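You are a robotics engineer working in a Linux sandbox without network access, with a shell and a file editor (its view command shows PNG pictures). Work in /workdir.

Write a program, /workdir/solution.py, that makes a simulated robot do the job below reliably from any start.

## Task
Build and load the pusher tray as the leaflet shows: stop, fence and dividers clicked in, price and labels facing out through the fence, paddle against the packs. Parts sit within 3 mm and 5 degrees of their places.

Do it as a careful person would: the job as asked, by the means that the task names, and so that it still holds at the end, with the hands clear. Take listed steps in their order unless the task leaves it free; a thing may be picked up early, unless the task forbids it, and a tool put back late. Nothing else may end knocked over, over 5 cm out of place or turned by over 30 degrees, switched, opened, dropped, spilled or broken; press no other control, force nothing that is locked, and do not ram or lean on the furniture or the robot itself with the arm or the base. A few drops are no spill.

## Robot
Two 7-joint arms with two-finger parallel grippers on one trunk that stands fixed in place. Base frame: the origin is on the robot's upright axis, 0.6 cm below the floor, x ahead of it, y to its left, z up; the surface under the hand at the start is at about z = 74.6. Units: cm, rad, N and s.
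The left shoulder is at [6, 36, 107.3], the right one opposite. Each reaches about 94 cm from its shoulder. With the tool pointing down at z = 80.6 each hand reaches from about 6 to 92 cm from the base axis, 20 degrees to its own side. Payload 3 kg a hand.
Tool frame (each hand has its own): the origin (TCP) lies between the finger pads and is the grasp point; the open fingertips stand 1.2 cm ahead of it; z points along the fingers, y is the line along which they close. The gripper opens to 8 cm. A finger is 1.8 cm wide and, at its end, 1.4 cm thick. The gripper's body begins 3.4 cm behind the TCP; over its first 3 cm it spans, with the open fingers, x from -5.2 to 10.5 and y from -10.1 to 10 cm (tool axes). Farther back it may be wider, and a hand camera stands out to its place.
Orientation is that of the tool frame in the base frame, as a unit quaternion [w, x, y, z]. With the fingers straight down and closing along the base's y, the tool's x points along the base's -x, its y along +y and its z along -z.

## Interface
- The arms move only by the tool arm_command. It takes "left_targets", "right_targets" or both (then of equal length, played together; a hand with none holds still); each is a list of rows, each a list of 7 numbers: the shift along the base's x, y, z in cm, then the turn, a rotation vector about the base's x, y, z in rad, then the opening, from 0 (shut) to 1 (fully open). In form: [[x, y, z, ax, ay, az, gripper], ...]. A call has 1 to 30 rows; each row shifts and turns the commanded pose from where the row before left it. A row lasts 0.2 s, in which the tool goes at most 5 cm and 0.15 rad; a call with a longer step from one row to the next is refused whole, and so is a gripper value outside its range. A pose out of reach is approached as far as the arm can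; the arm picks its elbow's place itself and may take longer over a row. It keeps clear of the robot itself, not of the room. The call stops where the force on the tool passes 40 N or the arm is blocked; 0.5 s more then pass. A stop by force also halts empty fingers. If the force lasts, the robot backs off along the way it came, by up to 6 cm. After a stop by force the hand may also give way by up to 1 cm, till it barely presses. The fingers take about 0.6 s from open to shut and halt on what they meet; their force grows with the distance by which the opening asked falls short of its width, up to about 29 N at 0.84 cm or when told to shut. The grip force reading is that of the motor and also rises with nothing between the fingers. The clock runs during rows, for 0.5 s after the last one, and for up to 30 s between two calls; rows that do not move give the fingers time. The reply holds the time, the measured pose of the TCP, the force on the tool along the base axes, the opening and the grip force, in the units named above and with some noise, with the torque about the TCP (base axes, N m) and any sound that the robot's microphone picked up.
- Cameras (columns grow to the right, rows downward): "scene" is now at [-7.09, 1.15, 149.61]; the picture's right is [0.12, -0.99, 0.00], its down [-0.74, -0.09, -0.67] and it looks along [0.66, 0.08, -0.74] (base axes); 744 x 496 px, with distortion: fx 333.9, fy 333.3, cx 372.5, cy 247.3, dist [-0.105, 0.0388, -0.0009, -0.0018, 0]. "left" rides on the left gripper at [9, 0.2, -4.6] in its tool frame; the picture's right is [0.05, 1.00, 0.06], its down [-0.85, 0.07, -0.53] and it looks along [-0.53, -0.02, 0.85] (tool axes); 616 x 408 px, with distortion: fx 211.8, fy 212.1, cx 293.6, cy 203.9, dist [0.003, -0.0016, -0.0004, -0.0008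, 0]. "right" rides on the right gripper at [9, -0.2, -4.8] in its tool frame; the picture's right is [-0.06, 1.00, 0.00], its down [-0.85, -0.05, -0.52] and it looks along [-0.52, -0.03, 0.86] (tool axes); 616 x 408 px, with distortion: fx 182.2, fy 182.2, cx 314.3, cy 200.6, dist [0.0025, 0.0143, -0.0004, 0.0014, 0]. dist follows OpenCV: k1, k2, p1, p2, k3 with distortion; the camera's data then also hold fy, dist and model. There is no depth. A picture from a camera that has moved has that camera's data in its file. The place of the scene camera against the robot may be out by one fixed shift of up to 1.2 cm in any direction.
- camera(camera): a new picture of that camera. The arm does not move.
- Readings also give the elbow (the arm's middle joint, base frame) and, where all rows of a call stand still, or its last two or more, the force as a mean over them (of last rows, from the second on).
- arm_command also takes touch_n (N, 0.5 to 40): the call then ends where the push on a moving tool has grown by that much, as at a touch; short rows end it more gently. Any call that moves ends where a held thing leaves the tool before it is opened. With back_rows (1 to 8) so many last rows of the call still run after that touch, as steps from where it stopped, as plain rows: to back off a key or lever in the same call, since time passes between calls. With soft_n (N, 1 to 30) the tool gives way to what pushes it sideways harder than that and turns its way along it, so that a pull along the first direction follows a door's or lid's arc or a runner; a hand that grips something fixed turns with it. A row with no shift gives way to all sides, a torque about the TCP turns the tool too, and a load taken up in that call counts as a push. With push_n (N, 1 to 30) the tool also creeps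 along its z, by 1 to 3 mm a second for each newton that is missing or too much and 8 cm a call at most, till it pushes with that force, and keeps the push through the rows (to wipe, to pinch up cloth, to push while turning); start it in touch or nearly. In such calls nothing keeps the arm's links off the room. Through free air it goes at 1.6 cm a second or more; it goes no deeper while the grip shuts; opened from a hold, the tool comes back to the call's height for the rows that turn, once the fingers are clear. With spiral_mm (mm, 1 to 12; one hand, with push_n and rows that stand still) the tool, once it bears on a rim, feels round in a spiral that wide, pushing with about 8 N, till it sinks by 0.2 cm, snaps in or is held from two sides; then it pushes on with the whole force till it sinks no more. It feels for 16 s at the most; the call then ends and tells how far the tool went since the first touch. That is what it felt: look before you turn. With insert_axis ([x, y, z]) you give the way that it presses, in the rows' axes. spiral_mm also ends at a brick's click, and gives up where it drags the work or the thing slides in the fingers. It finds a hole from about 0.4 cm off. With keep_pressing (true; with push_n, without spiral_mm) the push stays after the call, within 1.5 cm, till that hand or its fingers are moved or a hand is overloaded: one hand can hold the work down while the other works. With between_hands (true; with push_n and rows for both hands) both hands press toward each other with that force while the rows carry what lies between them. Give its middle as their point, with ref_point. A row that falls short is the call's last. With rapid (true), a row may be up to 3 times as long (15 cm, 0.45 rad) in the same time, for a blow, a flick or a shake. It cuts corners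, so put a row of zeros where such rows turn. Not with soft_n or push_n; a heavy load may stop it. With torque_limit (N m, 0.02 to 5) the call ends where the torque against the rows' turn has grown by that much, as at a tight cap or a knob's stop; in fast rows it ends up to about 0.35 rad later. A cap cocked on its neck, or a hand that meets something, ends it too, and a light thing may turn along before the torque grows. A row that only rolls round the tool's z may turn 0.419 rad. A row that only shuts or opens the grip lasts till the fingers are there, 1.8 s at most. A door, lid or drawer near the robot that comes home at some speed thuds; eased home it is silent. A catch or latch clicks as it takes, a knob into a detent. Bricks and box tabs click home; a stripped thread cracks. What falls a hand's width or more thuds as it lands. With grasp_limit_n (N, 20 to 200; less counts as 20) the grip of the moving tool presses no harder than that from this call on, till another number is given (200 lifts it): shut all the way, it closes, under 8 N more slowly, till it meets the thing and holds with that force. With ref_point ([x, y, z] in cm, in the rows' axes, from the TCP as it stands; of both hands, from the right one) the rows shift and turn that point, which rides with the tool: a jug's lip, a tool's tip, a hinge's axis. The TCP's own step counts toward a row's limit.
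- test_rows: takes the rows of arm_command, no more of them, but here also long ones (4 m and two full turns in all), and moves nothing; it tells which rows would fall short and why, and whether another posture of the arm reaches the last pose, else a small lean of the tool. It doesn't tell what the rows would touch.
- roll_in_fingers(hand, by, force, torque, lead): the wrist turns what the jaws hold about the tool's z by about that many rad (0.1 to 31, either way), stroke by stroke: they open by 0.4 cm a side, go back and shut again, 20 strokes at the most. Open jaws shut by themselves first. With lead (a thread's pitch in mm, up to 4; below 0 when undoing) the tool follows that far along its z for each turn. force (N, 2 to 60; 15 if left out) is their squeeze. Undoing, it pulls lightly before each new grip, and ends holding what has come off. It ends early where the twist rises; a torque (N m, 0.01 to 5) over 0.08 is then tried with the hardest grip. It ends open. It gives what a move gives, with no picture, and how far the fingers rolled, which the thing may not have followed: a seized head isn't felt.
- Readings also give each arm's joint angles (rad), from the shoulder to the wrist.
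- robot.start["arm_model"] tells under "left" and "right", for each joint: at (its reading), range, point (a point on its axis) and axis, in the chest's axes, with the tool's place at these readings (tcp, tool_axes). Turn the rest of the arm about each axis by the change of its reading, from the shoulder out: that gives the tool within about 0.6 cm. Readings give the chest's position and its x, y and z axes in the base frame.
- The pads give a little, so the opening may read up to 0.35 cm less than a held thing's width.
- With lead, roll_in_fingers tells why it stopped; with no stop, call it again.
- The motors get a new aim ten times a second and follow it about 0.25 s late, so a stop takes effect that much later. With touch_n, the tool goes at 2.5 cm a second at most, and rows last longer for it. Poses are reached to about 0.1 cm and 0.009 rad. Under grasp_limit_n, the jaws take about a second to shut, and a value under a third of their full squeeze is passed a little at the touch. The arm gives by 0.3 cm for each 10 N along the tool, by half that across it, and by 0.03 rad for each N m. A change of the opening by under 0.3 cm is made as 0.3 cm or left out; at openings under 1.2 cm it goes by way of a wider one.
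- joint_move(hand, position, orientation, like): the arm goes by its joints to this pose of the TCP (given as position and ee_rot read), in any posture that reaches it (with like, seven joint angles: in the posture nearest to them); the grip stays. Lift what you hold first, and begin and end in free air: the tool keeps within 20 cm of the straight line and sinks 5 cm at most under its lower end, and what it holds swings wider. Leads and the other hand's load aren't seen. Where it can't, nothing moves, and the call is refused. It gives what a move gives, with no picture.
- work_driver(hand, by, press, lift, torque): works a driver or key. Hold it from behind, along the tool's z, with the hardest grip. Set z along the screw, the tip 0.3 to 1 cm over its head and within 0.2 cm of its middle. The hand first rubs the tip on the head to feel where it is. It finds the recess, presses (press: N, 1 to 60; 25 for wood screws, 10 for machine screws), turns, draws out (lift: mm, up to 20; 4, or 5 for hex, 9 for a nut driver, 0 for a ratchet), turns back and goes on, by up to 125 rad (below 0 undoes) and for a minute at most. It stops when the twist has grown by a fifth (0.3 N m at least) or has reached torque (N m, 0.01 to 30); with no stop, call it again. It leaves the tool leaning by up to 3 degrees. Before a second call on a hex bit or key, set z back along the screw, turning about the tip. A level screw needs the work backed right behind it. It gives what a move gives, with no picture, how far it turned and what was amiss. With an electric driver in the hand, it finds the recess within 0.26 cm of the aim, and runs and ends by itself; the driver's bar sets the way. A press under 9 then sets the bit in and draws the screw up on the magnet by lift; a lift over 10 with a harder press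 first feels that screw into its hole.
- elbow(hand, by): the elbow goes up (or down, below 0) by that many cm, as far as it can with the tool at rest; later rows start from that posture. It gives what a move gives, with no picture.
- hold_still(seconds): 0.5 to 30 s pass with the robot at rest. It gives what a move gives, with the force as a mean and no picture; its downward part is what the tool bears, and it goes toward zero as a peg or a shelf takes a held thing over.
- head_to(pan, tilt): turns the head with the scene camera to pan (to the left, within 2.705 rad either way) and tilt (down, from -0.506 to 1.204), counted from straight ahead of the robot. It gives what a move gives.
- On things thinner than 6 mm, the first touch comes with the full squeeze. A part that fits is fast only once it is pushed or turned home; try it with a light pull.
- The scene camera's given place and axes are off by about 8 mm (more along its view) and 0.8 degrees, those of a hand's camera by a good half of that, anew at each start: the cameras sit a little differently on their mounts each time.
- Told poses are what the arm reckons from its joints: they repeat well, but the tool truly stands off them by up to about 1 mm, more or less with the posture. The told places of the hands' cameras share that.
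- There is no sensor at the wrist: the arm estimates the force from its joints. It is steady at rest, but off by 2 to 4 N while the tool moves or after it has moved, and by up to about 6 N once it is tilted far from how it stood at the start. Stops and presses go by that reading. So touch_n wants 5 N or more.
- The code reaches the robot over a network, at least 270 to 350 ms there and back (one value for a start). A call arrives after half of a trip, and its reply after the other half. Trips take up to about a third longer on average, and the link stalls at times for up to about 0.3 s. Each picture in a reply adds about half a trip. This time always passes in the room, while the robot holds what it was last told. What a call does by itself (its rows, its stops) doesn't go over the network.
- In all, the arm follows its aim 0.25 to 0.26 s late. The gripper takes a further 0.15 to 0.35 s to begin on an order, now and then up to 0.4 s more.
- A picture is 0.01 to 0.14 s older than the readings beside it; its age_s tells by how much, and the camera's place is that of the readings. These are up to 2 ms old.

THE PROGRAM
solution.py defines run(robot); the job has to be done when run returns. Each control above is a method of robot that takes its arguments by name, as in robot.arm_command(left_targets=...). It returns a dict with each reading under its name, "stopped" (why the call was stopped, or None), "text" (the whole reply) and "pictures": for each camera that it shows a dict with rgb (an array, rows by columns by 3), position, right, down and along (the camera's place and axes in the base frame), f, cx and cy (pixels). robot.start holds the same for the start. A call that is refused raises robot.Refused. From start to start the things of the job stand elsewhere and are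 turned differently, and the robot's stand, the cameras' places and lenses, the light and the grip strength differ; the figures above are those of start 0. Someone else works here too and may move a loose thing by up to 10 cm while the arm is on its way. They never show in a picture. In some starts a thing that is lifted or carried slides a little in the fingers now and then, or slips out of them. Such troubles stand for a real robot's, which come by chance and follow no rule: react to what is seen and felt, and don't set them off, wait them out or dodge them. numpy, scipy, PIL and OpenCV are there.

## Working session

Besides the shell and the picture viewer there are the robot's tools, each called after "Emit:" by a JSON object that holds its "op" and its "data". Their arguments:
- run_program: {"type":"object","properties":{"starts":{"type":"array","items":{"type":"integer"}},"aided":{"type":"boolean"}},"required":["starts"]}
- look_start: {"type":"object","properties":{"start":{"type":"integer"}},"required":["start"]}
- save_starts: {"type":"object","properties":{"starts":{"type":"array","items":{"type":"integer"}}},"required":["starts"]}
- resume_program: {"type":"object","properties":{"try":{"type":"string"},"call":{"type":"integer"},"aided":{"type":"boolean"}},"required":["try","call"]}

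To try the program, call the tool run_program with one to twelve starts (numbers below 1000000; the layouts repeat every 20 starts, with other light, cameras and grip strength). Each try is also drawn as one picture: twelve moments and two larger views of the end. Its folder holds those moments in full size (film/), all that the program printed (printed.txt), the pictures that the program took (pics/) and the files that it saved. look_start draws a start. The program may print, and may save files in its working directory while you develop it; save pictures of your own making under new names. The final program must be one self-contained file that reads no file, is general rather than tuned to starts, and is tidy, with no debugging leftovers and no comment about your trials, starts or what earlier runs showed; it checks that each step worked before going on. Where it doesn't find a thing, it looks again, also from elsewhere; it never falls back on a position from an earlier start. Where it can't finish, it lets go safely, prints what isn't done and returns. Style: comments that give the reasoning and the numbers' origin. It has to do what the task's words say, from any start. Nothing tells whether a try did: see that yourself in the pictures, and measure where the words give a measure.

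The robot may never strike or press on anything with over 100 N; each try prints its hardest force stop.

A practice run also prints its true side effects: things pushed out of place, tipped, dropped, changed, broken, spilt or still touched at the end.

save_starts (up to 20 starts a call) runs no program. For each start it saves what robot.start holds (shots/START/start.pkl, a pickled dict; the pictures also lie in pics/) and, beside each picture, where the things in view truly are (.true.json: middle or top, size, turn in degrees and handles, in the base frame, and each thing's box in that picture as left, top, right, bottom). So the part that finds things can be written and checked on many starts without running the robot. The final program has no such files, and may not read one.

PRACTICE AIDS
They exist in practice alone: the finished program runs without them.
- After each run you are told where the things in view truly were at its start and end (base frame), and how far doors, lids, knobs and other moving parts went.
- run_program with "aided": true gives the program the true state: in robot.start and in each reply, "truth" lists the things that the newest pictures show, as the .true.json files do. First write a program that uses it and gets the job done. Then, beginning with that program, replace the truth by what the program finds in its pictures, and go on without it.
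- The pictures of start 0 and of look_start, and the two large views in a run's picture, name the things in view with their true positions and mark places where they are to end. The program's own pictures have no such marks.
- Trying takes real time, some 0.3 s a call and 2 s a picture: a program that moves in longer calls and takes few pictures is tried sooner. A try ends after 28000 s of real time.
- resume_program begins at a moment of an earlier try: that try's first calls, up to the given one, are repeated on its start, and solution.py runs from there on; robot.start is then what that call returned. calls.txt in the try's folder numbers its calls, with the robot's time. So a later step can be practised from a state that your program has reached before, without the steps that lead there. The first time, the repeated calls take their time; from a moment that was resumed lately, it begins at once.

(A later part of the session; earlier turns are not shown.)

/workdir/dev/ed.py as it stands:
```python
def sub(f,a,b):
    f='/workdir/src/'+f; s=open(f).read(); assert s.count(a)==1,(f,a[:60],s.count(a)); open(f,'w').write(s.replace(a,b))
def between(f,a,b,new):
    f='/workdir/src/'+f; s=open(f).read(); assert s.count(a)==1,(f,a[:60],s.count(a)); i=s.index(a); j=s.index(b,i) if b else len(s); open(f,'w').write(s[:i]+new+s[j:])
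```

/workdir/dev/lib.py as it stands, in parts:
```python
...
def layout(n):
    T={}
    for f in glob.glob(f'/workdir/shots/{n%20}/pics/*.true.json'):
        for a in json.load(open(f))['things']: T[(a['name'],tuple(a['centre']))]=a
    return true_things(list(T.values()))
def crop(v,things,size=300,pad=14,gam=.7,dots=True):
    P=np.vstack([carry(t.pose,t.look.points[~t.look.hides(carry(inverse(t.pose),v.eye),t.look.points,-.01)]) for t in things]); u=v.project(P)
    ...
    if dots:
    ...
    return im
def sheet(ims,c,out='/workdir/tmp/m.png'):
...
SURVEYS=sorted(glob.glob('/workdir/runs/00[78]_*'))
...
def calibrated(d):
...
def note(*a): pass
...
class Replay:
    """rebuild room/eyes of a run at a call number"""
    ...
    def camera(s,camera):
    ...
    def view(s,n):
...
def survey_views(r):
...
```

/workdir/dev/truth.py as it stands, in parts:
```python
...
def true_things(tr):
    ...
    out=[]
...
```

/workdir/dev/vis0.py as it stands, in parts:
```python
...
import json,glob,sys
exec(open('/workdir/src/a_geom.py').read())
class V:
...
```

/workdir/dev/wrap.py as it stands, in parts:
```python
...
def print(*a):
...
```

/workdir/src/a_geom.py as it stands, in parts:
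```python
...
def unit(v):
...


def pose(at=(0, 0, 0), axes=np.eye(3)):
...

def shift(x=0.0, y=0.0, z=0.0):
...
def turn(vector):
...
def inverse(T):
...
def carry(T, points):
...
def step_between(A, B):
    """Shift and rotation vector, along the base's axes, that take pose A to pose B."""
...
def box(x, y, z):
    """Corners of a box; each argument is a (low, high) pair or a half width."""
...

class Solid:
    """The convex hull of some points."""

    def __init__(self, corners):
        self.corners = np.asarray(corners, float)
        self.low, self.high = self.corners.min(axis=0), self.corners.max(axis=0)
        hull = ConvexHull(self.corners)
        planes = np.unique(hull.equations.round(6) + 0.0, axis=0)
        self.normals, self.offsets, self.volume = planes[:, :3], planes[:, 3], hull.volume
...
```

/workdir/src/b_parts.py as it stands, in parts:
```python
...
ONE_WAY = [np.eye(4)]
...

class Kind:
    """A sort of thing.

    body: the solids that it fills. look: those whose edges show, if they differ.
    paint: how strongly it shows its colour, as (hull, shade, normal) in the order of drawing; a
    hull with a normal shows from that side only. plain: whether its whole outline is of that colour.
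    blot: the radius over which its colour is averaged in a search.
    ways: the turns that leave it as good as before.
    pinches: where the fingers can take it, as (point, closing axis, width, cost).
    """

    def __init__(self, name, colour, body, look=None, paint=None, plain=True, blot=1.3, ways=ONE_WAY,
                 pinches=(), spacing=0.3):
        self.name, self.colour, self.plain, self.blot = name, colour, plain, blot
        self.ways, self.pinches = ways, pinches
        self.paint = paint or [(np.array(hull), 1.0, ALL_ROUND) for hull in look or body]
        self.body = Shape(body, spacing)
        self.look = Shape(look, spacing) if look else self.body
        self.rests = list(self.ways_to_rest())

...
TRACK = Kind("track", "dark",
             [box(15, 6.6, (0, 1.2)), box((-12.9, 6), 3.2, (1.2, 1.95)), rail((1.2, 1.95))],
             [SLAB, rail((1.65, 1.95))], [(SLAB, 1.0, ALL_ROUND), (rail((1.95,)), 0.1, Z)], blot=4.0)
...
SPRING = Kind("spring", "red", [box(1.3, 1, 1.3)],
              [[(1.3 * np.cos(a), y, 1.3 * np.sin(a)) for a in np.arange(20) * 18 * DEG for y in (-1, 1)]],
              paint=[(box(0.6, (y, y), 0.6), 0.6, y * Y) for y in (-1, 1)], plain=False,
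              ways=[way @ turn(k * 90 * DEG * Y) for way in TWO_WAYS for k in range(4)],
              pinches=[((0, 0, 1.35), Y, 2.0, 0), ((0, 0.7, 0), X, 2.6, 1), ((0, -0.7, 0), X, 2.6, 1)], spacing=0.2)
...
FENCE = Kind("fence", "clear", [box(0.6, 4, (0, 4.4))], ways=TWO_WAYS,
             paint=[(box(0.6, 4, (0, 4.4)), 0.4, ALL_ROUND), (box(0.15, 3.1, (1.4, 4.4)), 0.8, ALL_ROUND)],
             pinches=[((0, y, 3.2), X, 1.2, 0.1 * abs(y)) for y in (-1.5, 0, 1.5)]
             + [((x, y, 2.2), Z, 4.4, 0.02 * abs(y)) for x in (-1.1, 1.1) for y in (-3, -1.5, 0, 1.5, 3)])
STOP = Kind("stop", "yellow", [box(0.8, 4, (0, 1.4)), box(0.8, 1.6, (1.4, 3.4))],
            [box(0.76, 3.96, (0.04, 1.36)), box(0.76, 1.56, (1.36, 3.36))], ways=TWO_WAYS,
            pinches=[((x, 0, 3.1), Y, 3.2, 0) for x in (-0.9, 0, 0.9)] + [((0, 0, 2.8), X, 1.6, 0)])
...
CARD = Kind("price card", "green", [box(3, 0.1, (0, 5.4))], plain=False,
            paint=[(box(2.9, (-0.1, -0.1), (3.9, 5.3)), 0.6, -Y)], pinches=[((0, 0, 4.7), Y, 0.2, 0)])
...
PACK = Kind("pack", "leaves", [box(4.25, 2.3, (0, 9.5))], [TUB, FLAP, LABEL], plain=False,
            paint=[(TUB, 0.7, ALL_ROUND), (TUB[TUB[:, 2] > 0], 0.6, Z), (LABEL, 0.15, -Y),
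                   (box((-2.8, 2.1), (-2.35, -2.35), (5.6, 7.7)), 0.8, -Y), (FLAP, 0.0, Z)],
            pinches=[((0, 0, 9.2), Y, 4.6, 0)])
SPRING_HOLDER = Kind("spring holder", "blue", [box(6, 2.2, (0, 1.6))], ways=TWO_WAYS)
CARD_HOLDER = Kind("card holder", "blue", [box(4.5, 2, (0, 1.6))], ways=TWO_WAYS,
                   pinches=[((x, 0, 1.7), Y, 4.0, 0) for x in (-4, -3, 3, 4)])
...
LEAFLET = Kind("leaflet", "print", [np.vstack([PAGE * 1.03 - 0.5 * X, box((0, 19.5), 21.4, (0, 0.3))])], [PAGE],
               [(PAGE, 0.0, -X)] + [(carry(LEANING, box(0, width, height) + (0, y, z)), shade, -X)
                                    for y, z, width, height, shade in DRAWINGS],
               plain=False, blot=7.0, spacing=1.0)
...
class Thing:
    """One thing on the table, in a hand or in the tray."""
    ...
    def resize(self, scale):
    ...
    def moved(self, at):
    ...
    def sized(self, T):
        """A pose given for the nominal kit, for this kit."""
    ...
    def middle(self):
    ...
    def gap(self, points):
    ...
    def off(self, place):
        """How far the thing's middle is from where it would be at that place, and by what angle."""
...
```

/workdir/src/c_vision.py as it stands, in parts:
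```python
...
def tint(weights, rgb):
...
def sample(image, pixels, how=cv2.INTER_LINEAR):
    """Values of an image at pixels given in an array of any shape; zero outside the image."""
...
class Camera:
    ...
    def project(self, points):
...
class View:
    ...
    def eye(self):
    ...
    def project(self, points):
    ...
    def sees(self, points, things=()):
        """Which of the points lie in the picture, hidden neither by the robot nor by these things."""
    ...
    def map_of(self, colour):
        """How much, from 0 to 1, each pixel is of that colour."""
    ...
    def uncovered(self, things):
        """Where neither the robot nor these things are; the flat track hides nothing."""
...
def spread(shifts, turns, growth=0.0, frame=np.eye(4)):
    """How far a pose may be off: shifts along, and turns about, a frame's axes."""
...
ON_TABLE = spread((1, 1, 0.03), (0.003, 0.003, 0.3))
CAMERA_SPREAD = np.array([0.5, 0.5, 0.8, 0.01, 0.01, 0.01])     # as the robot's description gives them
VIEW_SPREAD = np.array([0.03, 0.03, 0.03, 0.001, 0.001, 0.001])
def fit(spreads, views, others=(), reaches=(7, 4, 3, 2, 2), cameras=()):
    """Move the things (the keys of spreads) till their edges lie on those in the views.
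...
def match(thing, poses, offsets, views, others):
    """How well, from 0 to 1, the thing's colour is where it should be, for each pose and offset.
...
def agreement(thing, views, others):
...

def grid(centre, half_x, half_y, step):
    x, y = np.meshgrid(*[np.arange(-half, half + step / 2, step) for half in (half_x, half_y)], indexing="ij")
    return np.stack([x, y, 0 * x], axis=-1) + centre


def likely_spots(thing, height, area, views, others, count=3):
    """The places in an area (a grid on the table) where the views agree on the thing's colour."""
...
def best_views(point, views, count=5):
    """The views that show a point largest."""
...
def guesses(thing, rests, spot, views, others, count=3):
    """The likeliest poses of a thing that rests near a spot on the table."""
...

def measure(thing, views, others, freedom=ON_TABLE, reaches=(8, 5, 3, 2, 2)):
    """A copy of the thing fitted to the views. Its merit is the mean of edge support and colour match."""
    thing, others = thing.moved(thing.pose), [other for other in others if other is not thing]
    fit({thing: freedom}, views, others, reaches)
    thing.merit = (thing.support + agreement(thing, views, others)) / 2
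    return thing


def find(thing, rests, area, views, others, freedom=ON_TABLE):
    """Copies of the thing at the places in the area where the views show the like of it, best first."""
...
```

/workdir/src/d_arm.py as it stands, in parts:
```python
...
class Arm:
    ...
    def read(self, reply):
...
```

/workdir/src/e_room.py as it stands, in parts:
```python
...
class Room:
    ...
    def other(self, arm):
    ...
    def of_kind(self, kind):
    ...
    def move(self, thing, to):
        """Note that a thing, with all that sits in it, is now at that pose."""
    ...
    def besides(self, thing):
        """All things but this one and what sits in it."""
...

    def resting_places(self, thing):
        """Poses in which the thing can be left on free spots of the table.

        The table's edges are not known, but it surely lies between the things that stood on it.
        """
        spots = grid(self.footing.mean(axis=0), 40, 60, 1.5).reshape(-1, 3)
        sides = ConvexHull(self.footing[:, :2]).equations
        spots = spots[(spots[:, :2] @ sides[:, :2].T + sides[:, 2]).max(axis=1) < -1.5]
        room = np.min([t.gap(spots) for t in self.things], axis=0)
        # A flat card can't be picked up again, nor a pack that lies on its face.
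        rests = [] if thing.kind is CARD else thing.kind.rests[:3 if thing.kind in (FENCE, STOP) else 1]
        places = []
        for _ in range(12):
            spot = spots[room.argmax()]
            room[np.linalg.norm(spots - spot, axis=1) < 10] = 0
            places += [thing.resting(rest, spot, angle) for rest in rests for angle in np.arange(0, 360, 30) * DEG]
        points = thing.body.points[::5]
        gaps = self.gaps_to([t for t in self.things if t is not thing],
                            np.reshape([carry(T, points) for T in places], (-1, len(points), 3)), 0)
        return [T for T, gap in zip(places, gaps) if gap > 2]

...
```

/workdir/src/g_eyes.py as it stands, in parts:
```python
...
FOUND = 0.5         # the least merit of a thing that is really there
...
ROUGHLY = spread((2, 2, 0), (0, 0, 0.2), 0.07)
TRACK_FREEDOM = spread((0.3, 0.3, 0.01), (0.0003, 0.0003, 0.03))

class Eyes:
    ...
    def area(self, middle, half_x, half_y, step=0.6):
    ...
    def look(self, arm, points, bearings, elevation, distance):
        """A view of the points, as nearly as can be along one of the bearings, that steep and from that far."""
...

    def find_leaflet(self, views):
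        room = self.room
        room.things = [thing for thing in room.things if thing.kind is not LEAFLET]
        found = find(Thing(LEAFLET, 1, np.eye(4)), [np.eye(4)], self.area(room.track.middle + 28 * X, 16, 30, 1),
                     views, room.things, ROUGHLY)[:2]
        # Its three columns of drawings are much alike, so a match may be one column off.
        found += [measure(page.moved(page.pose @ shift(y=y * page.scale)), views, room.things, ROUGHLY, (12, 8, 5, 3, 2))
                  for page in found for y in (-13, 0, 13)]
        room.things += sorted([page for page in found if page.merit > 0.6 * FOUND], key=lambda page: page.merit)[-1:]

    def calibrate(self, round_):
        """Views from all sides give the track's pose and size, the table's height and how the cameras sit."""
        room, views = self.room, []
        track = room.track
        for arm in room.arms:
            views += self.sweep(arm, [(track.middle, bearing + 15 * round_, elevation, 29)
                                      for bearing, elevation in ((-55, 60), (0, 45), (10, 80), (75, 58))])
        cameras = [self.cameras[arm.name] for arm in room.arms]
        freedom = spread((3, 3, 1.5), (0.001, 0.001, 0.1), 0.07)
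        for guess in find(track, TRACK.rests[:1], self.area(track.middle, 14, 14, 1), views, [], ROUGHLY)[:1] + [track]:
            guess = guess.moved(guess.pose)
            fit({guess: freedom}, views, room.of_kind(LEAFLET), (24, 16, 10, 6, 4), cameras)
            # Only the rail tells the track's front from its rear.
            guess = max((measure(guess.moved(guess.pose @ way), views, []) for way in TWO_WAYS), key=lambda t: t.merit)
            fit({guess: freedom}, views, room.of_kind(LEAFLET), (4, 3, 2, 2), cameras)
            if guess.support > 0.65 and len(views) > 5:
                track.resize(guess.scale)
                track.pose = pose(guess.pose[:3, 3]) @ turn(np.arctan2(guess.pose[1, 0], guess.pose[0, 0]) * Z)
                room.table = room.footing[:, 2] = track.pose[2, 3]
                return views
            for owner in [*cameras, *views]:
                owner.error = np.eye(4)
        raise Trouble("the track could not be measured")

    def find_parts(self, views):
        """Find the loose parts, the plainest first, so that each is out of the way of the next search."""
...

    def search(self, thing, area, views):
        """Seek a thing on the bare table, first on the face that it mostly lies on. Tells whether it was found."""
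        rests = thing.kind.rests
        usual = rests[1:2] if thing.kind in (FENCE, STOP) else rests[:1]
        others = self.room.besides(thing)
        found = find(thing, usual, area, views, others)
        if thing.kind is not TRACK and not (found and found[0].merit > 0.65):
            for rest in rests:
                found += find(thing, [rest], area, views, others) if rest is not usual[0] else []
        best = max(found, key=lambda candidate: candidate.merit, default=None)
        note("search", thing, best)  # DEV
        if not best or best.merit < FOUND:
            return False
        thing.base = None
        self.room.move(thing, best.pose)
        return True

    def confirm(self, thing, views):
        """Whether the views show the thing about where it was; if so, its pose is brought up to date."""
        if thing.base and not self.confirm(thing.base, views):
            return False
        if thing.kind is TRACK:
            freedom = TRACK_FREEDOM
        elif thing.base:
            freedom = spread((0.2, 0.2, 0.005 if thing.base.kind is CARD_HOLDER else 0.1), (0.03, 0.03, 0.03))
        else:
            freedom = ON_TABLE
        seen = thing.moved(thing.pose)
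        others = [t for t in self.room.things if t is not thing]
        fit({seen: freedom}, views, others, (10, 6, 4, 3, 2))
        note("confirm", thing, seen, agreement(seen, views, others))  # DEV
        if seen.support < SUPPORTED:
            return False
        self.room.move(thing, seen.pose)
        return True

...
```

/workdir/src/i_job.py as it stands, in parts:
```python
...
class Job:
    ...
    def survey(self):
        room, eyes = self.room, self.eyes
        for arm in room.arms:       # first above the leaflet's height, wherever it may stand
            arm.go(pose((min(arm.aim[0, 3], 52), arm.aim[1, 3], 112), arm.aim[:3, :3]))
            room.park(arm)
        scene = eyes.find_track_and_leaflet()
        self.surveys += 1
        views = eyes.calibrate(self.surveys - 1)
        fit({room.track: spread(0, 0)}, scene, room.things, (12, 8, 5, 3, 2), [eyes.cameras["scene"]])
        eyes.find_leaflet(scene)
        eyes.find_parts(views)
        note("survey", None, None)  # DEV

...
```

View /workdir/tmp/m.png

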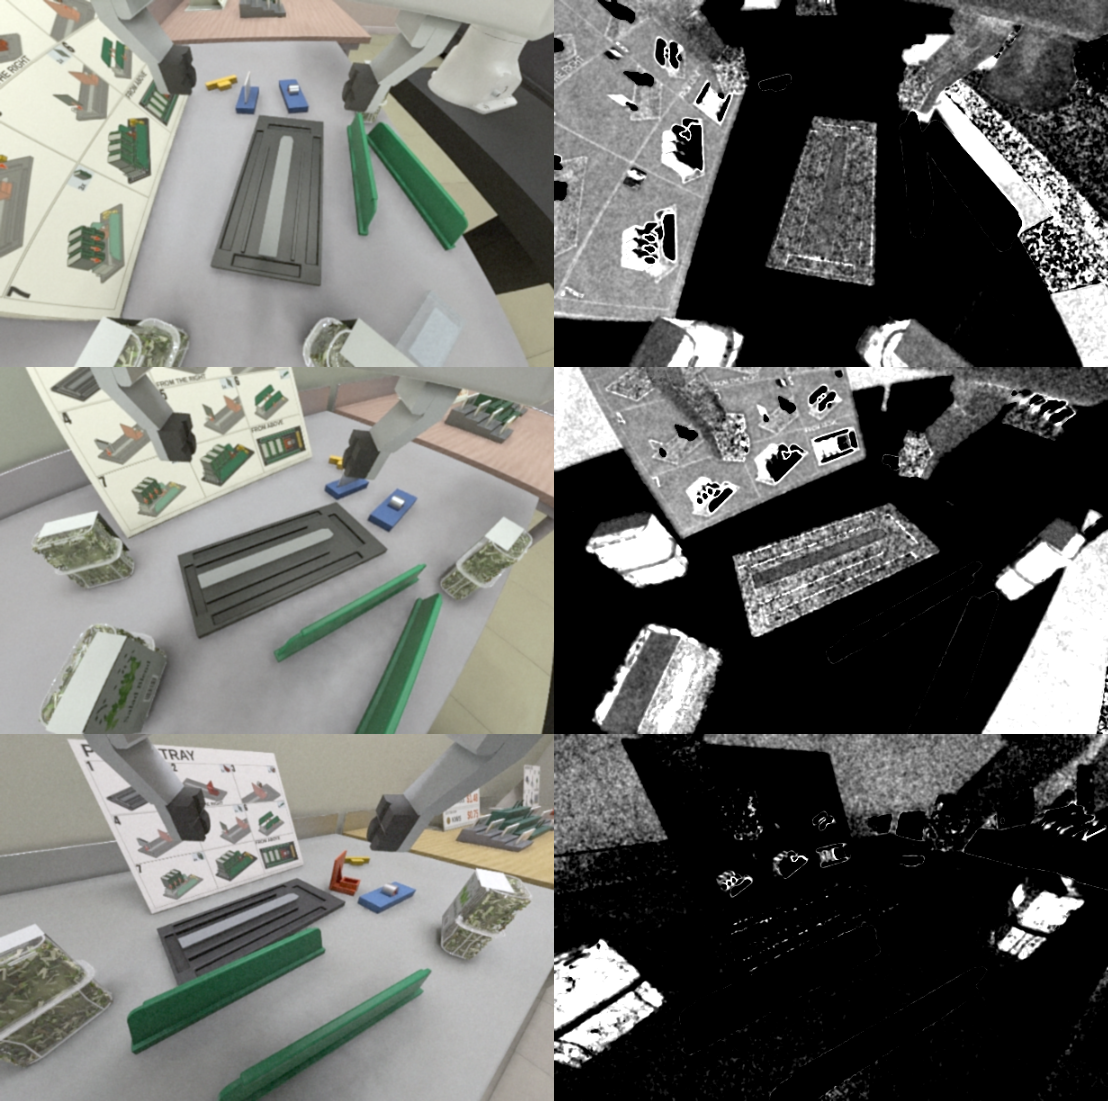

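```bash
cd /workdir && cat >> dev/lib.py <<'EOF'
def any_survey(d):
    """views, track, true things"""
    if not os.path.exists(d+'/states.pkl'):
        vs,tr=calibrated(d); T={}
        for v in vs:
            for a in v.truth or []: T[(a['name'],tuple(np.round(np.array(a['centre'])/2)))]=a
        return [v for v in vs if v.camera.name!='scene'],tr,true_things(list(T.values()))[0]
    R,vs,tr=survey_views(Replay(d)); return vs[:16],R.track,tr
ALL=SURVEYS+sorted(glob.glob('/workdir/runs/01[1-9]_*'))
def pmap(f,xs):
    from multiprocessing import Pool
    cv2.setNumThreads(0)
    with Pool(2) as p: yield from p.imap(f,xs)
EOF
cat > tmp/t13.py <<'EOF'
exec(open('/workdir/dev/lib.py').read())
TELL={FENCE:([(-1,0,1),(0,0,1)],grid(0,.35,2.6,.2).reshape(-1,3)[:,[2,1,0]]+(0,0,3.7),shift(z=4.4)@turn(np.pi*Y),X),PACK:([(0,0,1)],grid(0,2.4,.5,.25).reshape(-1,3)+(0,-1.1,9.5),turn(np.pi*Z),Z)}
def one(d):
    vs,track,tr=any_survey(d); out=d.split('/')[-1][4:]
    for t in tr:
        if t.kind in TELL:
            ws,P,F,N=TELL[t.kind]; o=[x for x in tr if x is not t]
            if t.kind is FENCE: t=t.moved(t.pose@t.sized(F))
            near=best_views(t.middle,vs); m=measure(t,near,o)
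            for w in ws:
                res=[]
                for v in near:
                    A,B=[carry(m.pose@m.sized(T),P*m.scale) for T in(np.eye(4),F)]; ok=v.sees(A,o)&v.sees(B,o)
                    if ok.mean()>.5 and abs(unit(v.eye-m.middle)@m.pose[:3,:3]@N)>.45: res.append(np.median(tint(w,sample(v.rgb,v.project(A[ok]))))-np.median(tint(w,sample(v.rgb,v.project(B[ok])))))
                out+=' '+t.kind.name[0]+'['+' '.join('%d'%(100*x) for x in res)+']'
    return out
for o in pmap(one,ALL): print(o)
EOF
OMP_NUM_THREADS=1 python tmp/t13.py; cat > tmp/t14.py <<'EOF'
exec(open('/workdir/dev/lib.py').read())
r=Replay('011:5'); R,vs,tr=survey_views(r); vs=vs[:16]
t=R.of_kind(PACK)[2]; o=[x for x in R.things if x is not t and x.kind not in(FENCE,CARD,SPRING)]
print(list(likely_spots(t,4.75,r.eyes.area(R.track.middle,34,54),vs,o,8)))
EOF
OMP_NUM_THREADS=1 python tmp/t14.py
```

```text
start3 p[23 29 34 59] p[43 65 76 82] p[50 39 35 32] f[4 5 4 4] f[12 9 6 9]
start7 p[67 38 38 65 64] p[56 66 73] p[42 47 41] f[6 4] f[21 8]
start100 p[53 64 70 54] p[57 35 51] p[70 70 84] f[4 5 3 4] f[11 14 11 7]
start101 p[69 37 71] p[78 61 46 50] p[37 27] f[4 4] f[10 8]
start102 p[76 84 67 75 72] p[17 38 58] p[54 61] f[4 6 5] f[8 9 3]
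start104 p[74 63 74] p[68 39 43 77] p[51 54 43 58] f[5 5 5 4 3] f[8 6 5 7 35]
start106 p[55 75] p[71 50 63] p[56 29 31] f[4 5 2] f[9 -5 17]
start108 p[74 66] p[76 71 62 51] p[51 62 63 61] f[5 3 4 7 4] f[12 13 11 17 9]
start109 p[47 62 62] p[31 20 26 29] p[48 54 75] f[3 4 4] f[-17 10 11]
start112 p[83 61 77] p[85 39 77 74 63] p[67 82 94] f[6 4 5 5] f[-29 12 16 9]
start113 p[58 45 53] p[24 24 25 17] p[-5 17] f[4 4 4 5 4] f[8 12 17 14 10]
start114 p[56 56 60] p[46 74] p[34 35 52] f[3 2 3 2 2] f[31 4 8 -1 -2]
start116 p[66 76] p[61 73 43] p[77 73 78 72] f[4 0 2 2] f[12 -4 4 0]
start117 p[23 38 55] p[37 40 16 29 43] p[84 67 71] f[6 5 3 5] f[12 2 35 8]
start0 p[49 58] p[38 59 53] p[57 63 74] f[4 0 4 5] f[7 -37 10 12]
start1 p[66 72 60] p[56 80 76 64] p[53 42] f[4 2 4 4 3] f[7 22 6 3 9]
start2 p[80 83 81 75] p[21 26 48] p[58 51 68 46] f[5 4 3 5] f[19 16 13 18]
start4 p[68 76 73] p[90 26] p[52 39] f[4 5 1] f[11 11 -3]
start5 p[47 57 83 73] p[27 42 62] p[68 74 78] f[6 5 5 5 6] f[-32 21 15 21 25]
start7 p[58 39 65 42 73] p[54 60 72] p[49 44 43] f[5 5] f[18 7]
[array([ 85.31, -20.47,  73.29]), array([79.31,  2.93, 73.29]), array([ 90.71, -63.67,  73.29]), array([ 84.11, -10.87,  73.29])]
```

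```bash
cd /workdir && cat >> tmp/t14.py <<'EOF'
print([(x.kind.name,x.middle,round(x.scale,2)) for x in o if x.kind in(LEAFLET,PACK,CARD_HOLDER)],[(x.middle,x.scale) for x in tr if x.kind is LEAFLET])
ims=[]
for v in vs[:4]+vs[8:12]:
    u=v.uncovered(o)[...,None]; im=(255*np.clip(v.rgb[...,::-1]*.6,0,1)**.7*(.5+.5*u)).astype(np.uint8); im[...,1]=np.maximum(im[...,1],v.map_of('leaves')*u[...,0]*255); ims.append(cv2.resize(im[::-1,::-1],None,fx=.5,fy=.5,interpolation=cv2.INTER_AREA))
sheet(ims,4)
EOF
OMP_NUM_THREADS=1 python tmp/t14.py
```

```text
[array([ 85.31, -20.47,  73.29]), array([79.31,  2.93, 73.29]), array([ 90.71, -63.67,  73.29]), array([ 84.11, -10.87,  73.29])]
[('leaflet', array([61.33,  2.83, 86.99]), np.float64(0.99)), ('card holder', array([55.41, 24.96, 74.11]), np.float64(1.02)), ('pack', array([ 50.01, -35.43,  78.16]), np.float64(1.02)), ('pack', array([55.71, 35.1 , 78.13]), np.float64(1.02))] [(array([89. , -8.2, 85.7]), 0.9333333333333333)]
```

View /workdir/tmp/m.png

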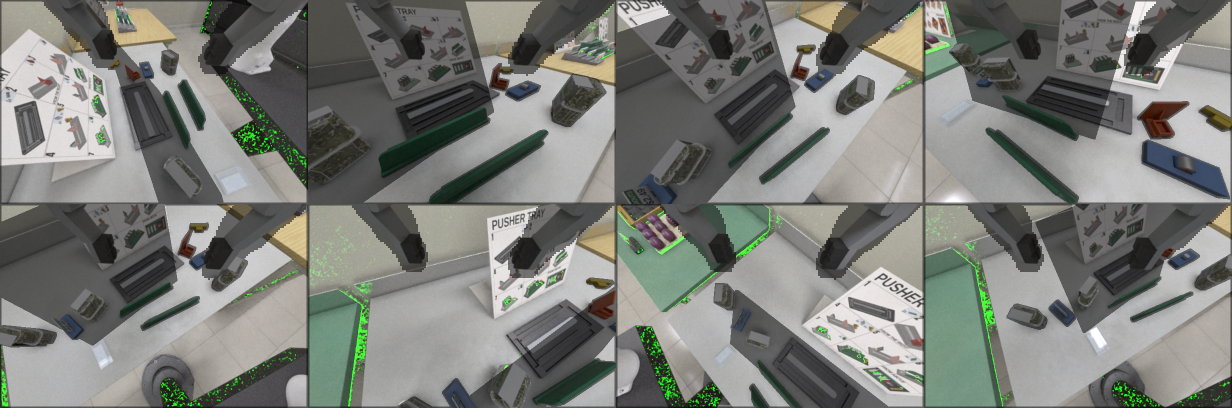

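```bash
cd /workdir && cat > tmp/t15.py <<'EOF'
exec(open('/workdir/dev/lib.py').read())
r=Replay('011:5'); R,vs,tr=survey_views(r)
n=[n for n in range(20) if r.calls[n][0]=='camera' and r.calls[n][1]['camera']=='scene']; print(n)
sc=r.view(n[-1]); L=[x for x in tr if x.kind is LEAFLET][0]; print(L.pose[:3,3],R.track.middle,step_between(np.eye(4),sc.camera.error))
m=measure(L,[sc],[R.track],ROUGHLY); print(m.support,m.merit,m.middle)
print(list(likely_spots(L,13,r.eyes.area(R.track.middle+28*X,16,30,1),[sc],[R.track])))
for c in find(Thing(LEAFLET,1,np.eye(4)),[np.eye(4)],r.eyes.area(R.track.middle+28*X,16,30,1),[sc],[R.track],ROUGHLY): print(c.middle,round(c.support,2),round(c.merit,2))
sheet([crop(sc,[L],420,90),cv2.cvtColor((sc.map_of('print')[20:300,240:520]*255).astype(np.uint8),cv2.COLOR_GRAY2BGR).repeat(3,0).repeat(3,1)[::2,::2]],2)
print([(layout(k)[0][[t.kind for t in layout(k)[0]].index(LEAFLET)].pose[:2,3]-[t for t in layout(k)[0] if t.kind is TRACK][0].pose[:2,3]).round() for k in range(20) if LEAFLET in [t.kind for t in layout(k)[0]]])
EOF
OMP_NUM_THREADS=1 python tmp/t15.py
```

```text
[5]
[ 80.41 -10.5   72.72] [66.51 -9.67 74.29] [-0.16 -0.42  0.04  0.02 -0.01 -0.  ]
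0.7921066879042538 0.7789698182062944 [89.46 -7.47 85.38]
[array([86.51, 20.33, 73.29]), array([100.51, -39.67,  73.29])]
[115.51 -33.82  87.55] 0.22 0.31
[89.27 24.65 87.51] 0.13 0.27
[ 96.87 -32.77  86.87] 0.25 0.26
[ 96.82 -28.72  87.36] 0.32 0.24
[92.02 10.   87.54] 0.28 0.14
[89.56 17.15 88.13] 0.23 0.12
[array([21., -8.]), array([21., 13.]), array([19., -6.]), array([14., -7.]), array([16.,  5.]), array([15.,  4.]), array([21., -6.]), array([ 13., -11.]), array([ 15., -10.]), array([16., -3.]), array([20., -7.]), array([ 17., -15.]), array([13., -5.]), array([14.,  6.]), array([14., -4.]), array([ 10., -11.])]
```

View /workdir/tmp/m.png

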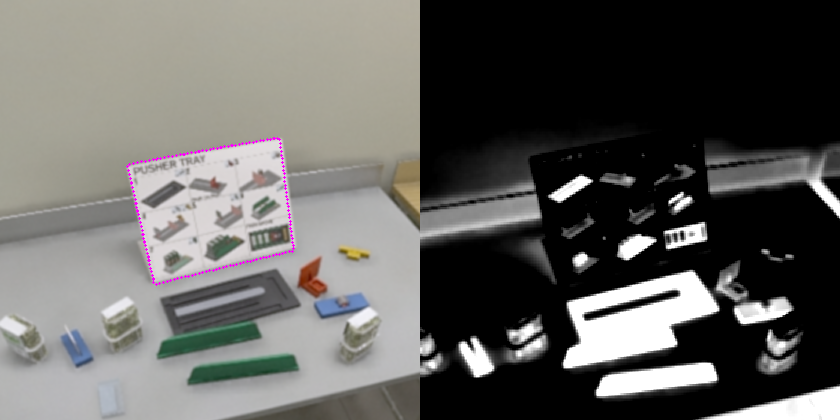

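```bash
cd /workdir && python - <<'EOF'
exec(open('dev/ed.py').read())
# parts: tells
sub('b_parts.py','''    pinches: where the fingers can take it, as (point, closing axis, width, cost).
''','''    pinches: where the fingers can take it, as (point, closing axis, width, cost).
    mark: what tells it from itself turned round, where its outline does not.
''')
sub('b_parts.py','''                 pinches=(), spacing=0.3):''','''                 pinches=(), mark=None, spacing=0.3):''')
sub('b_parts.py','self.ways, self.pinches = ways, pinches','self.ways, self.pinches, self.mark = ways, pinches, mark')
sub('b_parts.py','''

class Kind:''','''
# A patch, seen along the normal, has a higher tint (by about the contrast) than it would after the flip.
Mark = collections.namedtuple("Mark", "patch normal weights contrast flip")


class Kind:''')
sub('b_parts.py','''for y in (-3, -1.5, 0, 1.5, 3)])''','''for y in (-3, -1.5, 0, 1.5, 3)],
             mark=Mark(lattice(0, 2.6, (3.35, 4.05)), X, (-1, 0, 1), 0.04, shift(z=4.4) @ turn(np.pi * Y)))''')
sub('b_parts.py','''            pinches=[((0, 0, 9.2), Y, 4.6, 0)])''','''            pinches=[((0, 0, 9.2), Y, 4.6, 0)],
            mark=Mark(lattice(2.4, (-1.6, -0.6), (9.5, 9.5)), Z, (0, 0, 1), 0.45, turn(np.pi * Z)))''')
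sub('a_geom.py','''class Solid:''','''def lattice(x, y, z):
    """Points a quarter of a centimetre apart all through such a box."""
    corners = box(x, y, z)
    return box(*[np.linspace(low, high, 1 + int(4 * (high - low))) for low, high in zip(corners[0], corners[-1])])


class Solid:''')
# vision
sub('c_vision.py','''CAMERA_SPREAD =''','''ANYHOW = spread(1, 0.2)
CAMERA_SPREAD =''')
sub('c_vision.py','''def grid(centre''','''def facing(thing, views, others):
    """From 1, if the thing's mark is where it should be, to -1, if it is turned round; 0 if that doesn't show."""
    mark, contrasts = thing.kind.mark, []
    for view in views if mark else ():
        patches = [carry(thing.pose @ thing.sized(T), mark.patch * thing.scale) for T in (np.eye(4), mark.flip)]
        shown = view.sees(patches[0], others) & view.sees(patches[1], others)
        if shown.mean() > 0.5 and abs(unit(view.eye - thing.middle) @ thing.pose[:3, :3] @ mark.normal) > 0.45:
            tints = [np.median(tint(mark.weights, sample(view.rgb, view.project(patch[shown])))) for patch in patches]
            contrasts.append((tints[0] - tints[1]) / mark.contrast)
    return np.clip(np.median(contrasts), -1, 1) if contrasts else 0


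def grid(centre''')
between('c_vision.py','def measure(thing',None,'''def tumbled(thing, views, others):
    """A copy of the thing, tilted and shifted step by step toward the best match of its colour."""
    best = thing.pose
    for step in (1, 1, 0.6, 0.6, 0.3, 0.15):
        about = pose(carry(best, thing.body.middle))
        poses = [about @ turn(v * step * min(0.35, 2.5 / thing.body.radius)) @ inverse(about) @ best
                 for v in box(*[(-1, 0, 1)] * 3)]
        offsets = lattice(1, 1, 1) * 2.5 * step
        number, offset = np.unravel_index(match(thing, poses, offsets, views, others).argmax(), (27, len(offsets)))
        best = pose(offsets[offset]) @ poses[number]
    return thing.moved(best)


def measure(thing, views, others, freedom=ON_TABLE, reaches=(8, 5, 3, 2, 2)):
    """A copy of the thing fitted to the views, with a merit: about the mean of edge support and colour match."""
    thing, others = thing.moved(thing.pose), [other for other in others if other is not thing]
    fit({thing: freedom}, views, others, reaches)
    if facing(thing, views, others) < -0.2:
        thing.pose = thing.pose @ thing.sized(thing.kind.mark.flip)
        fit({thing: freedom}, views, others, reaches)
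    thing.merit = (thing.support + agreement(thing, views, others)) / 2
    if thing.kind.mark:
        thing.merit += 0.1 * (facing(thing, views, others) - 0.5)
    return thing


def find(thing, rests, area, views, others, freedom=ON_TABLE):
    """Copies of the thing at the places in the area where the views show the like of it, best first."""
    height = carry(thing.sized(rests[0]), thing.body.middle)[2]
    others = [other for other in others if other is not thing]
    candidates = []
    for spot in likely_spots(thing, height, area, views, others):
        near = best_views(spot + height * Z, views)
        candidates += [measure(thing.moved(T), near, others, freedom) for T in guesses(thing, rests, spot, near, others)]
    return ranked(candidates)


def ranked(candidates):
    return sorted(candidates, key=lambda candidate: -candidate.merit)
''')
between('g_eyes.py','    def find_leaflet(self, views):','    def calibrate(','''    def find_leaflet(self, views):
        """It stands behind the track."""
        room, page = self.room, Thing(LEAFLET, 1, np.eye(4))
        poses = [T for y in (-15, 0, 15)
                 for T in guesses(page, ONE_WAY, room.track.pose[:3, 3] + (26, y, 0), views, room.things, 2)]
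        found = ranked(measure(page.moved(T), views, room.things, ROUGHLY, FROM_AFAR) for T in poses)
        # Its three columns of drawings are much alike, so a match may be one column off.
        found += [measure(page.moved(page.pose @ shift(y=y * page.scale)), views, room.things, ROUGHLY, FROM_AFAR)
                  for page in found[:2] for y in (-13, 0, 13)]
        note("search", page, ranked(found)[0] if found else None)  # DEV
        room.things += [page for page in ranked(found) if page.merit > FOUND and not room.clashes(page)][:1]

''')
sub('g_eyes.py','''TRACK_FREEDOM = spread''','''FROM_AFAR = 12, 8, 5, 3, 2, 2       # reaches for a fit that may begin a centimetre or so off
TRACK_FREEDOM = spread''')
between('g_eyes.py','    def search(self, thing, area, views):','    def confirm(','''    def search(self, thing, area, views, fallen=False):
        """Seek a thing in an area of the table. Tells whether it was found.

        Mostly it lies on its usual face; else on another; and if it fell, maybe on or against other things.
        """
        room, rests = self.room, thing.kind.rests
        usual = rests[int(thing.kind in (FENCE, STOP))]
        others = room.besides(thing)
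        found = find(thing, [usual], area, views, others)
        if thing.kind is not TRACK and (fallen or not found or found[0].merit < 0.6):
            for rest in rests:
                for candidate in find(thing, [rest], area, views, others) if rest is not usual else ():
                    candidate.merit -= 0 if fallen else 0.1
                    found.append(candidate)
        for candidate in ranked(found)[:6] if fallen else ():
            found.append(measure(tumbled(candidate, views, others), views, others, ANYHOW))
            found[-1].merit -= 0.03     # the freer fit is always a little better
        best = next((candidate for candidate in ranked(found) if not room.clashes(candidate, others)), None)
        note("search", thing, best)  # DEV
        if not best or best.merit < FOUND:
            return False
        thing.base = None
        room.move(thing, best.pose)
        return True

''')
sub('e_room.py','''    def resting_places(self''','''    def clashes(self, thing, others=None):
        """Whether the thing would lie partly inside the table or another thing."""
        points = carry(thing.pose, thing.look.points)
        return points[:, 2].min() < self.table - 0.5 or any(
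            (other.look.gap(carry(inverse(other.pose), points)) < -0.35).any() for other in others or self.things)

    def resting_places(self''')
sub('i_job.py','''        eyes.find_leaflet(scene)
        eyes.find_parts(views)
''','''        fit({room.of_kind(LEAFLET)[0]: spread(2, (0, 0, 0.1), 0.05)}, scene + views, room.things, (20, *FROM_AFAR))
        eyes.find_parts(views)
''')
EOF
cat > tmp/t16.py <<'EOF'
# leaflet search on start pictures / scene pictures, and bundle test
exec(open('/workdir/dev/lib.py').read())
def errs(things,tr): return np.array([min(np.linalg.norm(t.middle-x.middle) for x in tr if x.kind is t.kind) for t in things])
def one(d):
    vs,track,tr=any_survey(d); out=d.split('/')[-1][4:]; t0=time.time()
    ths=[t.moved(t.pose@(t.sized(FENCE.mark.flip) if t.kind is FENCE else np.eye(4))) for t in tr if t.kind not in(TRACK,SPRING,CARD,LEAFLET)]
    o=[t for t in tr if t.kind in(SPRING,CARD,LEAFLET)]
    for t in ths:
        t.resize(track.scale); t.pose[2,3]+=track.pose[2,3]-carry(t.pose,t.body.corners)[:,2].min()
    for t in ths: fit({t:ON_TABLE},best_views(t.middle,vs),ths+o+[track])
    T=[t for t in tr if t.kind is TRACK][0]
    def rep(): e=errs(ths,tr); return ' | mean %.2f max %.2f sup %.2f track %.2f z %.2f s %.3f'%(e.mean(),e.max(),np.mean([t.support for t in ths]),errs([track],tr)[0],track.middle[2]-T.middle[2],track.scale/T.scale)
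    out+=rep()
    cams=list({v.camera for v in vs})
    fit({track:spread((1,1,.1),(0,0,.1),.01),**{t:spread((1,1,.1),(0,0,.3)) for t in ths if t.kind is not PACK}},vs,o+[t for t in ths if t.kind is PACK],(6,4,3,2,2),cams)
    for t in ths: t.pose[2,3]+=track.pose[2,3]-carry(t.pose,t.body.corners)[:,2].min(); fit({t:ON_TABLE},best_views(t.middle,vs),ths+o+[track])
    return out+rep()+' %.0fs'%(time.time()-t0)
for o in pmap(one,ALL): print(o)
EOF
OMP_NUM_THREADS=1 python tmp/t16.py
```

```text
start3 | mean 0.09 max 0.16 sup 0.79 track 0.12 z 0.09 s 0.997 | mean 0.09 max 0.14 sup 0.79 track 0.10 z 0.06 s 1.000 6s
start7 | mean 0.13 max 0.22 sup 0.75 track 0.08 z -0.00 s 0.999 | mean 0.15 max 0.23 sup 0.76 track 0.08 z -0.04 s 1.002 6s
start100 | mean 0.07 max 0.15 sup 0.76 track 0.08 z -0.06 s 0.997 | mean 0.10 max 0.16 sup 0.76 track 0.14 z -0.11 s 1.001 6s
start101 | mean 0.12 max 0.18 sup 0.72 track 0.05 z -0.03 s 0.999 | mean 0.12 max 0.18 sup 0.73 track 0.09 z -0.08 s 1.003 6s
start102 | mean 0.13 max 0.21 sup 0.75 track 0.14 z -0.09 s 0.997 | mean 0.14 max 0.18 sup 0.75 track 0.17 z -0.12 s 1.001 7s
start104 | mean 0.08 max 0.17 sup 0.76 track 0.03 z -0.02 s 0.999 | mean 0.10 max 0.18 sup 0.76 track 0.06 z -0.05 s 1.003 6s
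start106 | mean 0.09 max 0.15 sup 0.75 track 0.09 z -0.05 s 0.999 | mean 0.11 max 0.17 sup 0.75 track 0.12 z -0.11 s 1.004 6s
start108 | mean 0.17 max 0.41 sup 0.66 track 0.14 z -0.13 s 0.996 | mean 0.20 max 0.37 sup 0.67 track 0.20 z -0.19 s 1.000 6s
start109 | mean 0.10 max 0.19 sup 0.75 track 0.02 z -0.01 s 0.998 | mean 0.10 max 0.25 sup 0.76 track 0.04 z -0.03 s 1.001 6s
start112 | mean 0.08 max 0.17 sup 0.75 track 0.06 z -0.02 s 0.997 | mean 0.10 max 0.25 sup 0.75 track 0.08 z -0.06 s 1.001 6s
start113 | mean 0.08 max 0.14 sup 0.73 track 0.08 z -0.08 s 0.996 | mean 0.09 max 0.14 sup 0.73 track 0.11 z -0.10 s 0.999 6s
start114 | mean 0.11 max 0.19 sup 0.70 track 0.11 z -0.06 s 0.997 | mean 0.15 max 0.26 sup 0.71 track 0.16 z -0.11 s 1.001 6s
start116 | mean 0.10 max 0.15 sup 0.75 track 0.02 z 0.00 s 0.998 | mean 0.13 max 0.17 sup 0.76 track 0.06 z -0.05 s 1.002 6s
start117 | mean 0.13 max 0.17 sup 0.76 track 0.16 z -0.13 s 1.001 | mean 0.16 max 0.24 sup 0.76 track 0.19 z -0.16 s 1.004 6s
start0 | mean 0.21 max 0.37 sup 0.68 track 0.08 z -0.02 s 1.011 | mean 0.12 max 0.19 sup 0.69 track 0.14 z -0.07 s 1.002 6s
start1 | mean 0.08 max 0.14 sup 0.75 track 0.04 z -0.02 s 1.000 | mean 0.09 max 0.17 sup 0.76 track 0.10 z -0.08 s 1.003 6s
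start2 | mean 0.35 max 0.74 sup 0.60 track 0.11 z 0.06 s 0.973 | mean 0.18 max 0.44 sup 0.69 track 0.07 z 0.05 s 0.996 6s
start4 | mean 0.11 max 0.22 sup 0.76 track 0.10 z -0.02 s 1.002 | mean 0.10 max 0.18 sup 0.76 track 0.09 z -0.06 s 1.003 6s
start5 | mean 0.11 max 0.19 sup 0.72 track 0.11 z -0.01 s 1.003 | mean 0.09 max 0.14 sup 0.74 track 0.11 z -0.06 s 1.003 6s
start7 | mean 0.16 max 0.21 sup 0.76 track 0.11 z -0.04 s 0.999 | mean 0.17 max 0.21 sup 0.77 track 0.12 z -0.10 s 1.002 6s
```

```bash
cd /workdir && python - <<'EOF'
s=open('tmp/t16.py').read()
i=s.index("    fit({track:spread((1,1,.1)"); j=s.index("\n",i)
s=s[:i]+"    for _ in range(2): fit({track:spread((1,1,1),(0,0,.1),.05)},vs,o+ths,(5,4,3,2),cams)"+s[j:]
s=s.replace("pmap(one,ALL)","pmap(one,ALL[10:])")
open('tmp/t16.py','w').write(s)
EOF
OMP_NUM_THREADS=1 python tmp/t16.py
```

```text
start113 | mean 0.08 max 0.14 sup 0.73 track 0.08 z -0.08 s 0.996 | mean 0.07 max 0.12 sup 0.73 track 0.07 z -0.07 s 0.998 4s
start114 | mean 0.11 max 0.19 sup 0.70 track 0.11 z -0.06 s 0.997 | mean 0.09 max 0.17 sup 0.70 track 0.10 z -0.04 s 0.998 4s
start116 | mean 0.10 max 0.15 sup 0.75 track 0.02 z 0.00 s 0.998 | mean 0.09 max 0.14 sup 0.76 track 0.01 z 0.01 s 1.000 4s
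start117 | mean 0.13 max 0.17 sup 0.76 track 0.16 z -0.13 s 1.001 | mean 0.12 max 0.15 sup 0.76 track 0.15 z -0.12 s 1.003 4s
start0 | mean 0.21 max 0.37 sup 0.68 track 0.08 z -0.02 s 1.011 | mean 0.08 max 0.16 sup 0.67 track 0.11 z -0.08 s 0.997 4s
start1 | mean 0.08 max 0.14 sup 0.75 track 0.04 z -0.02 s 1.000 | mean 0.09 max 0.14 sup 0.76 track 0.08 z -0.07 s 1.002 4s
start2 | mean 0.35 max 0.74 sup 0.60 track 0.11 z 0.06 s 0.973 | mean 0.17 max 0.43 sup 0.69 track 0.06 z 0.03 s 0.999 4s
start4 | mean 0.11 max 0.22 sup 0.76 track 0.10 z -0.02 s 1.002 | mean 0.09 max 0.16 sup 0.76 track 0.11 z -0.06 s 1.001 4s
start5 | mean 0.11 max 0.19 sup 0.72 track 0.11 z -0.01 s 1.003 | mean 0.13 max 0.18 sup 0.73 track 0.16 z -0.16 s 1.000 4s
start7 | mean 0.16 max 0.21 sup 0.76 track 0.11 z -0.04 s 0.999 | mean 0.17 max 0.21 sup 0.77 track 0.12 z -0.10 s 1.001 4s
```

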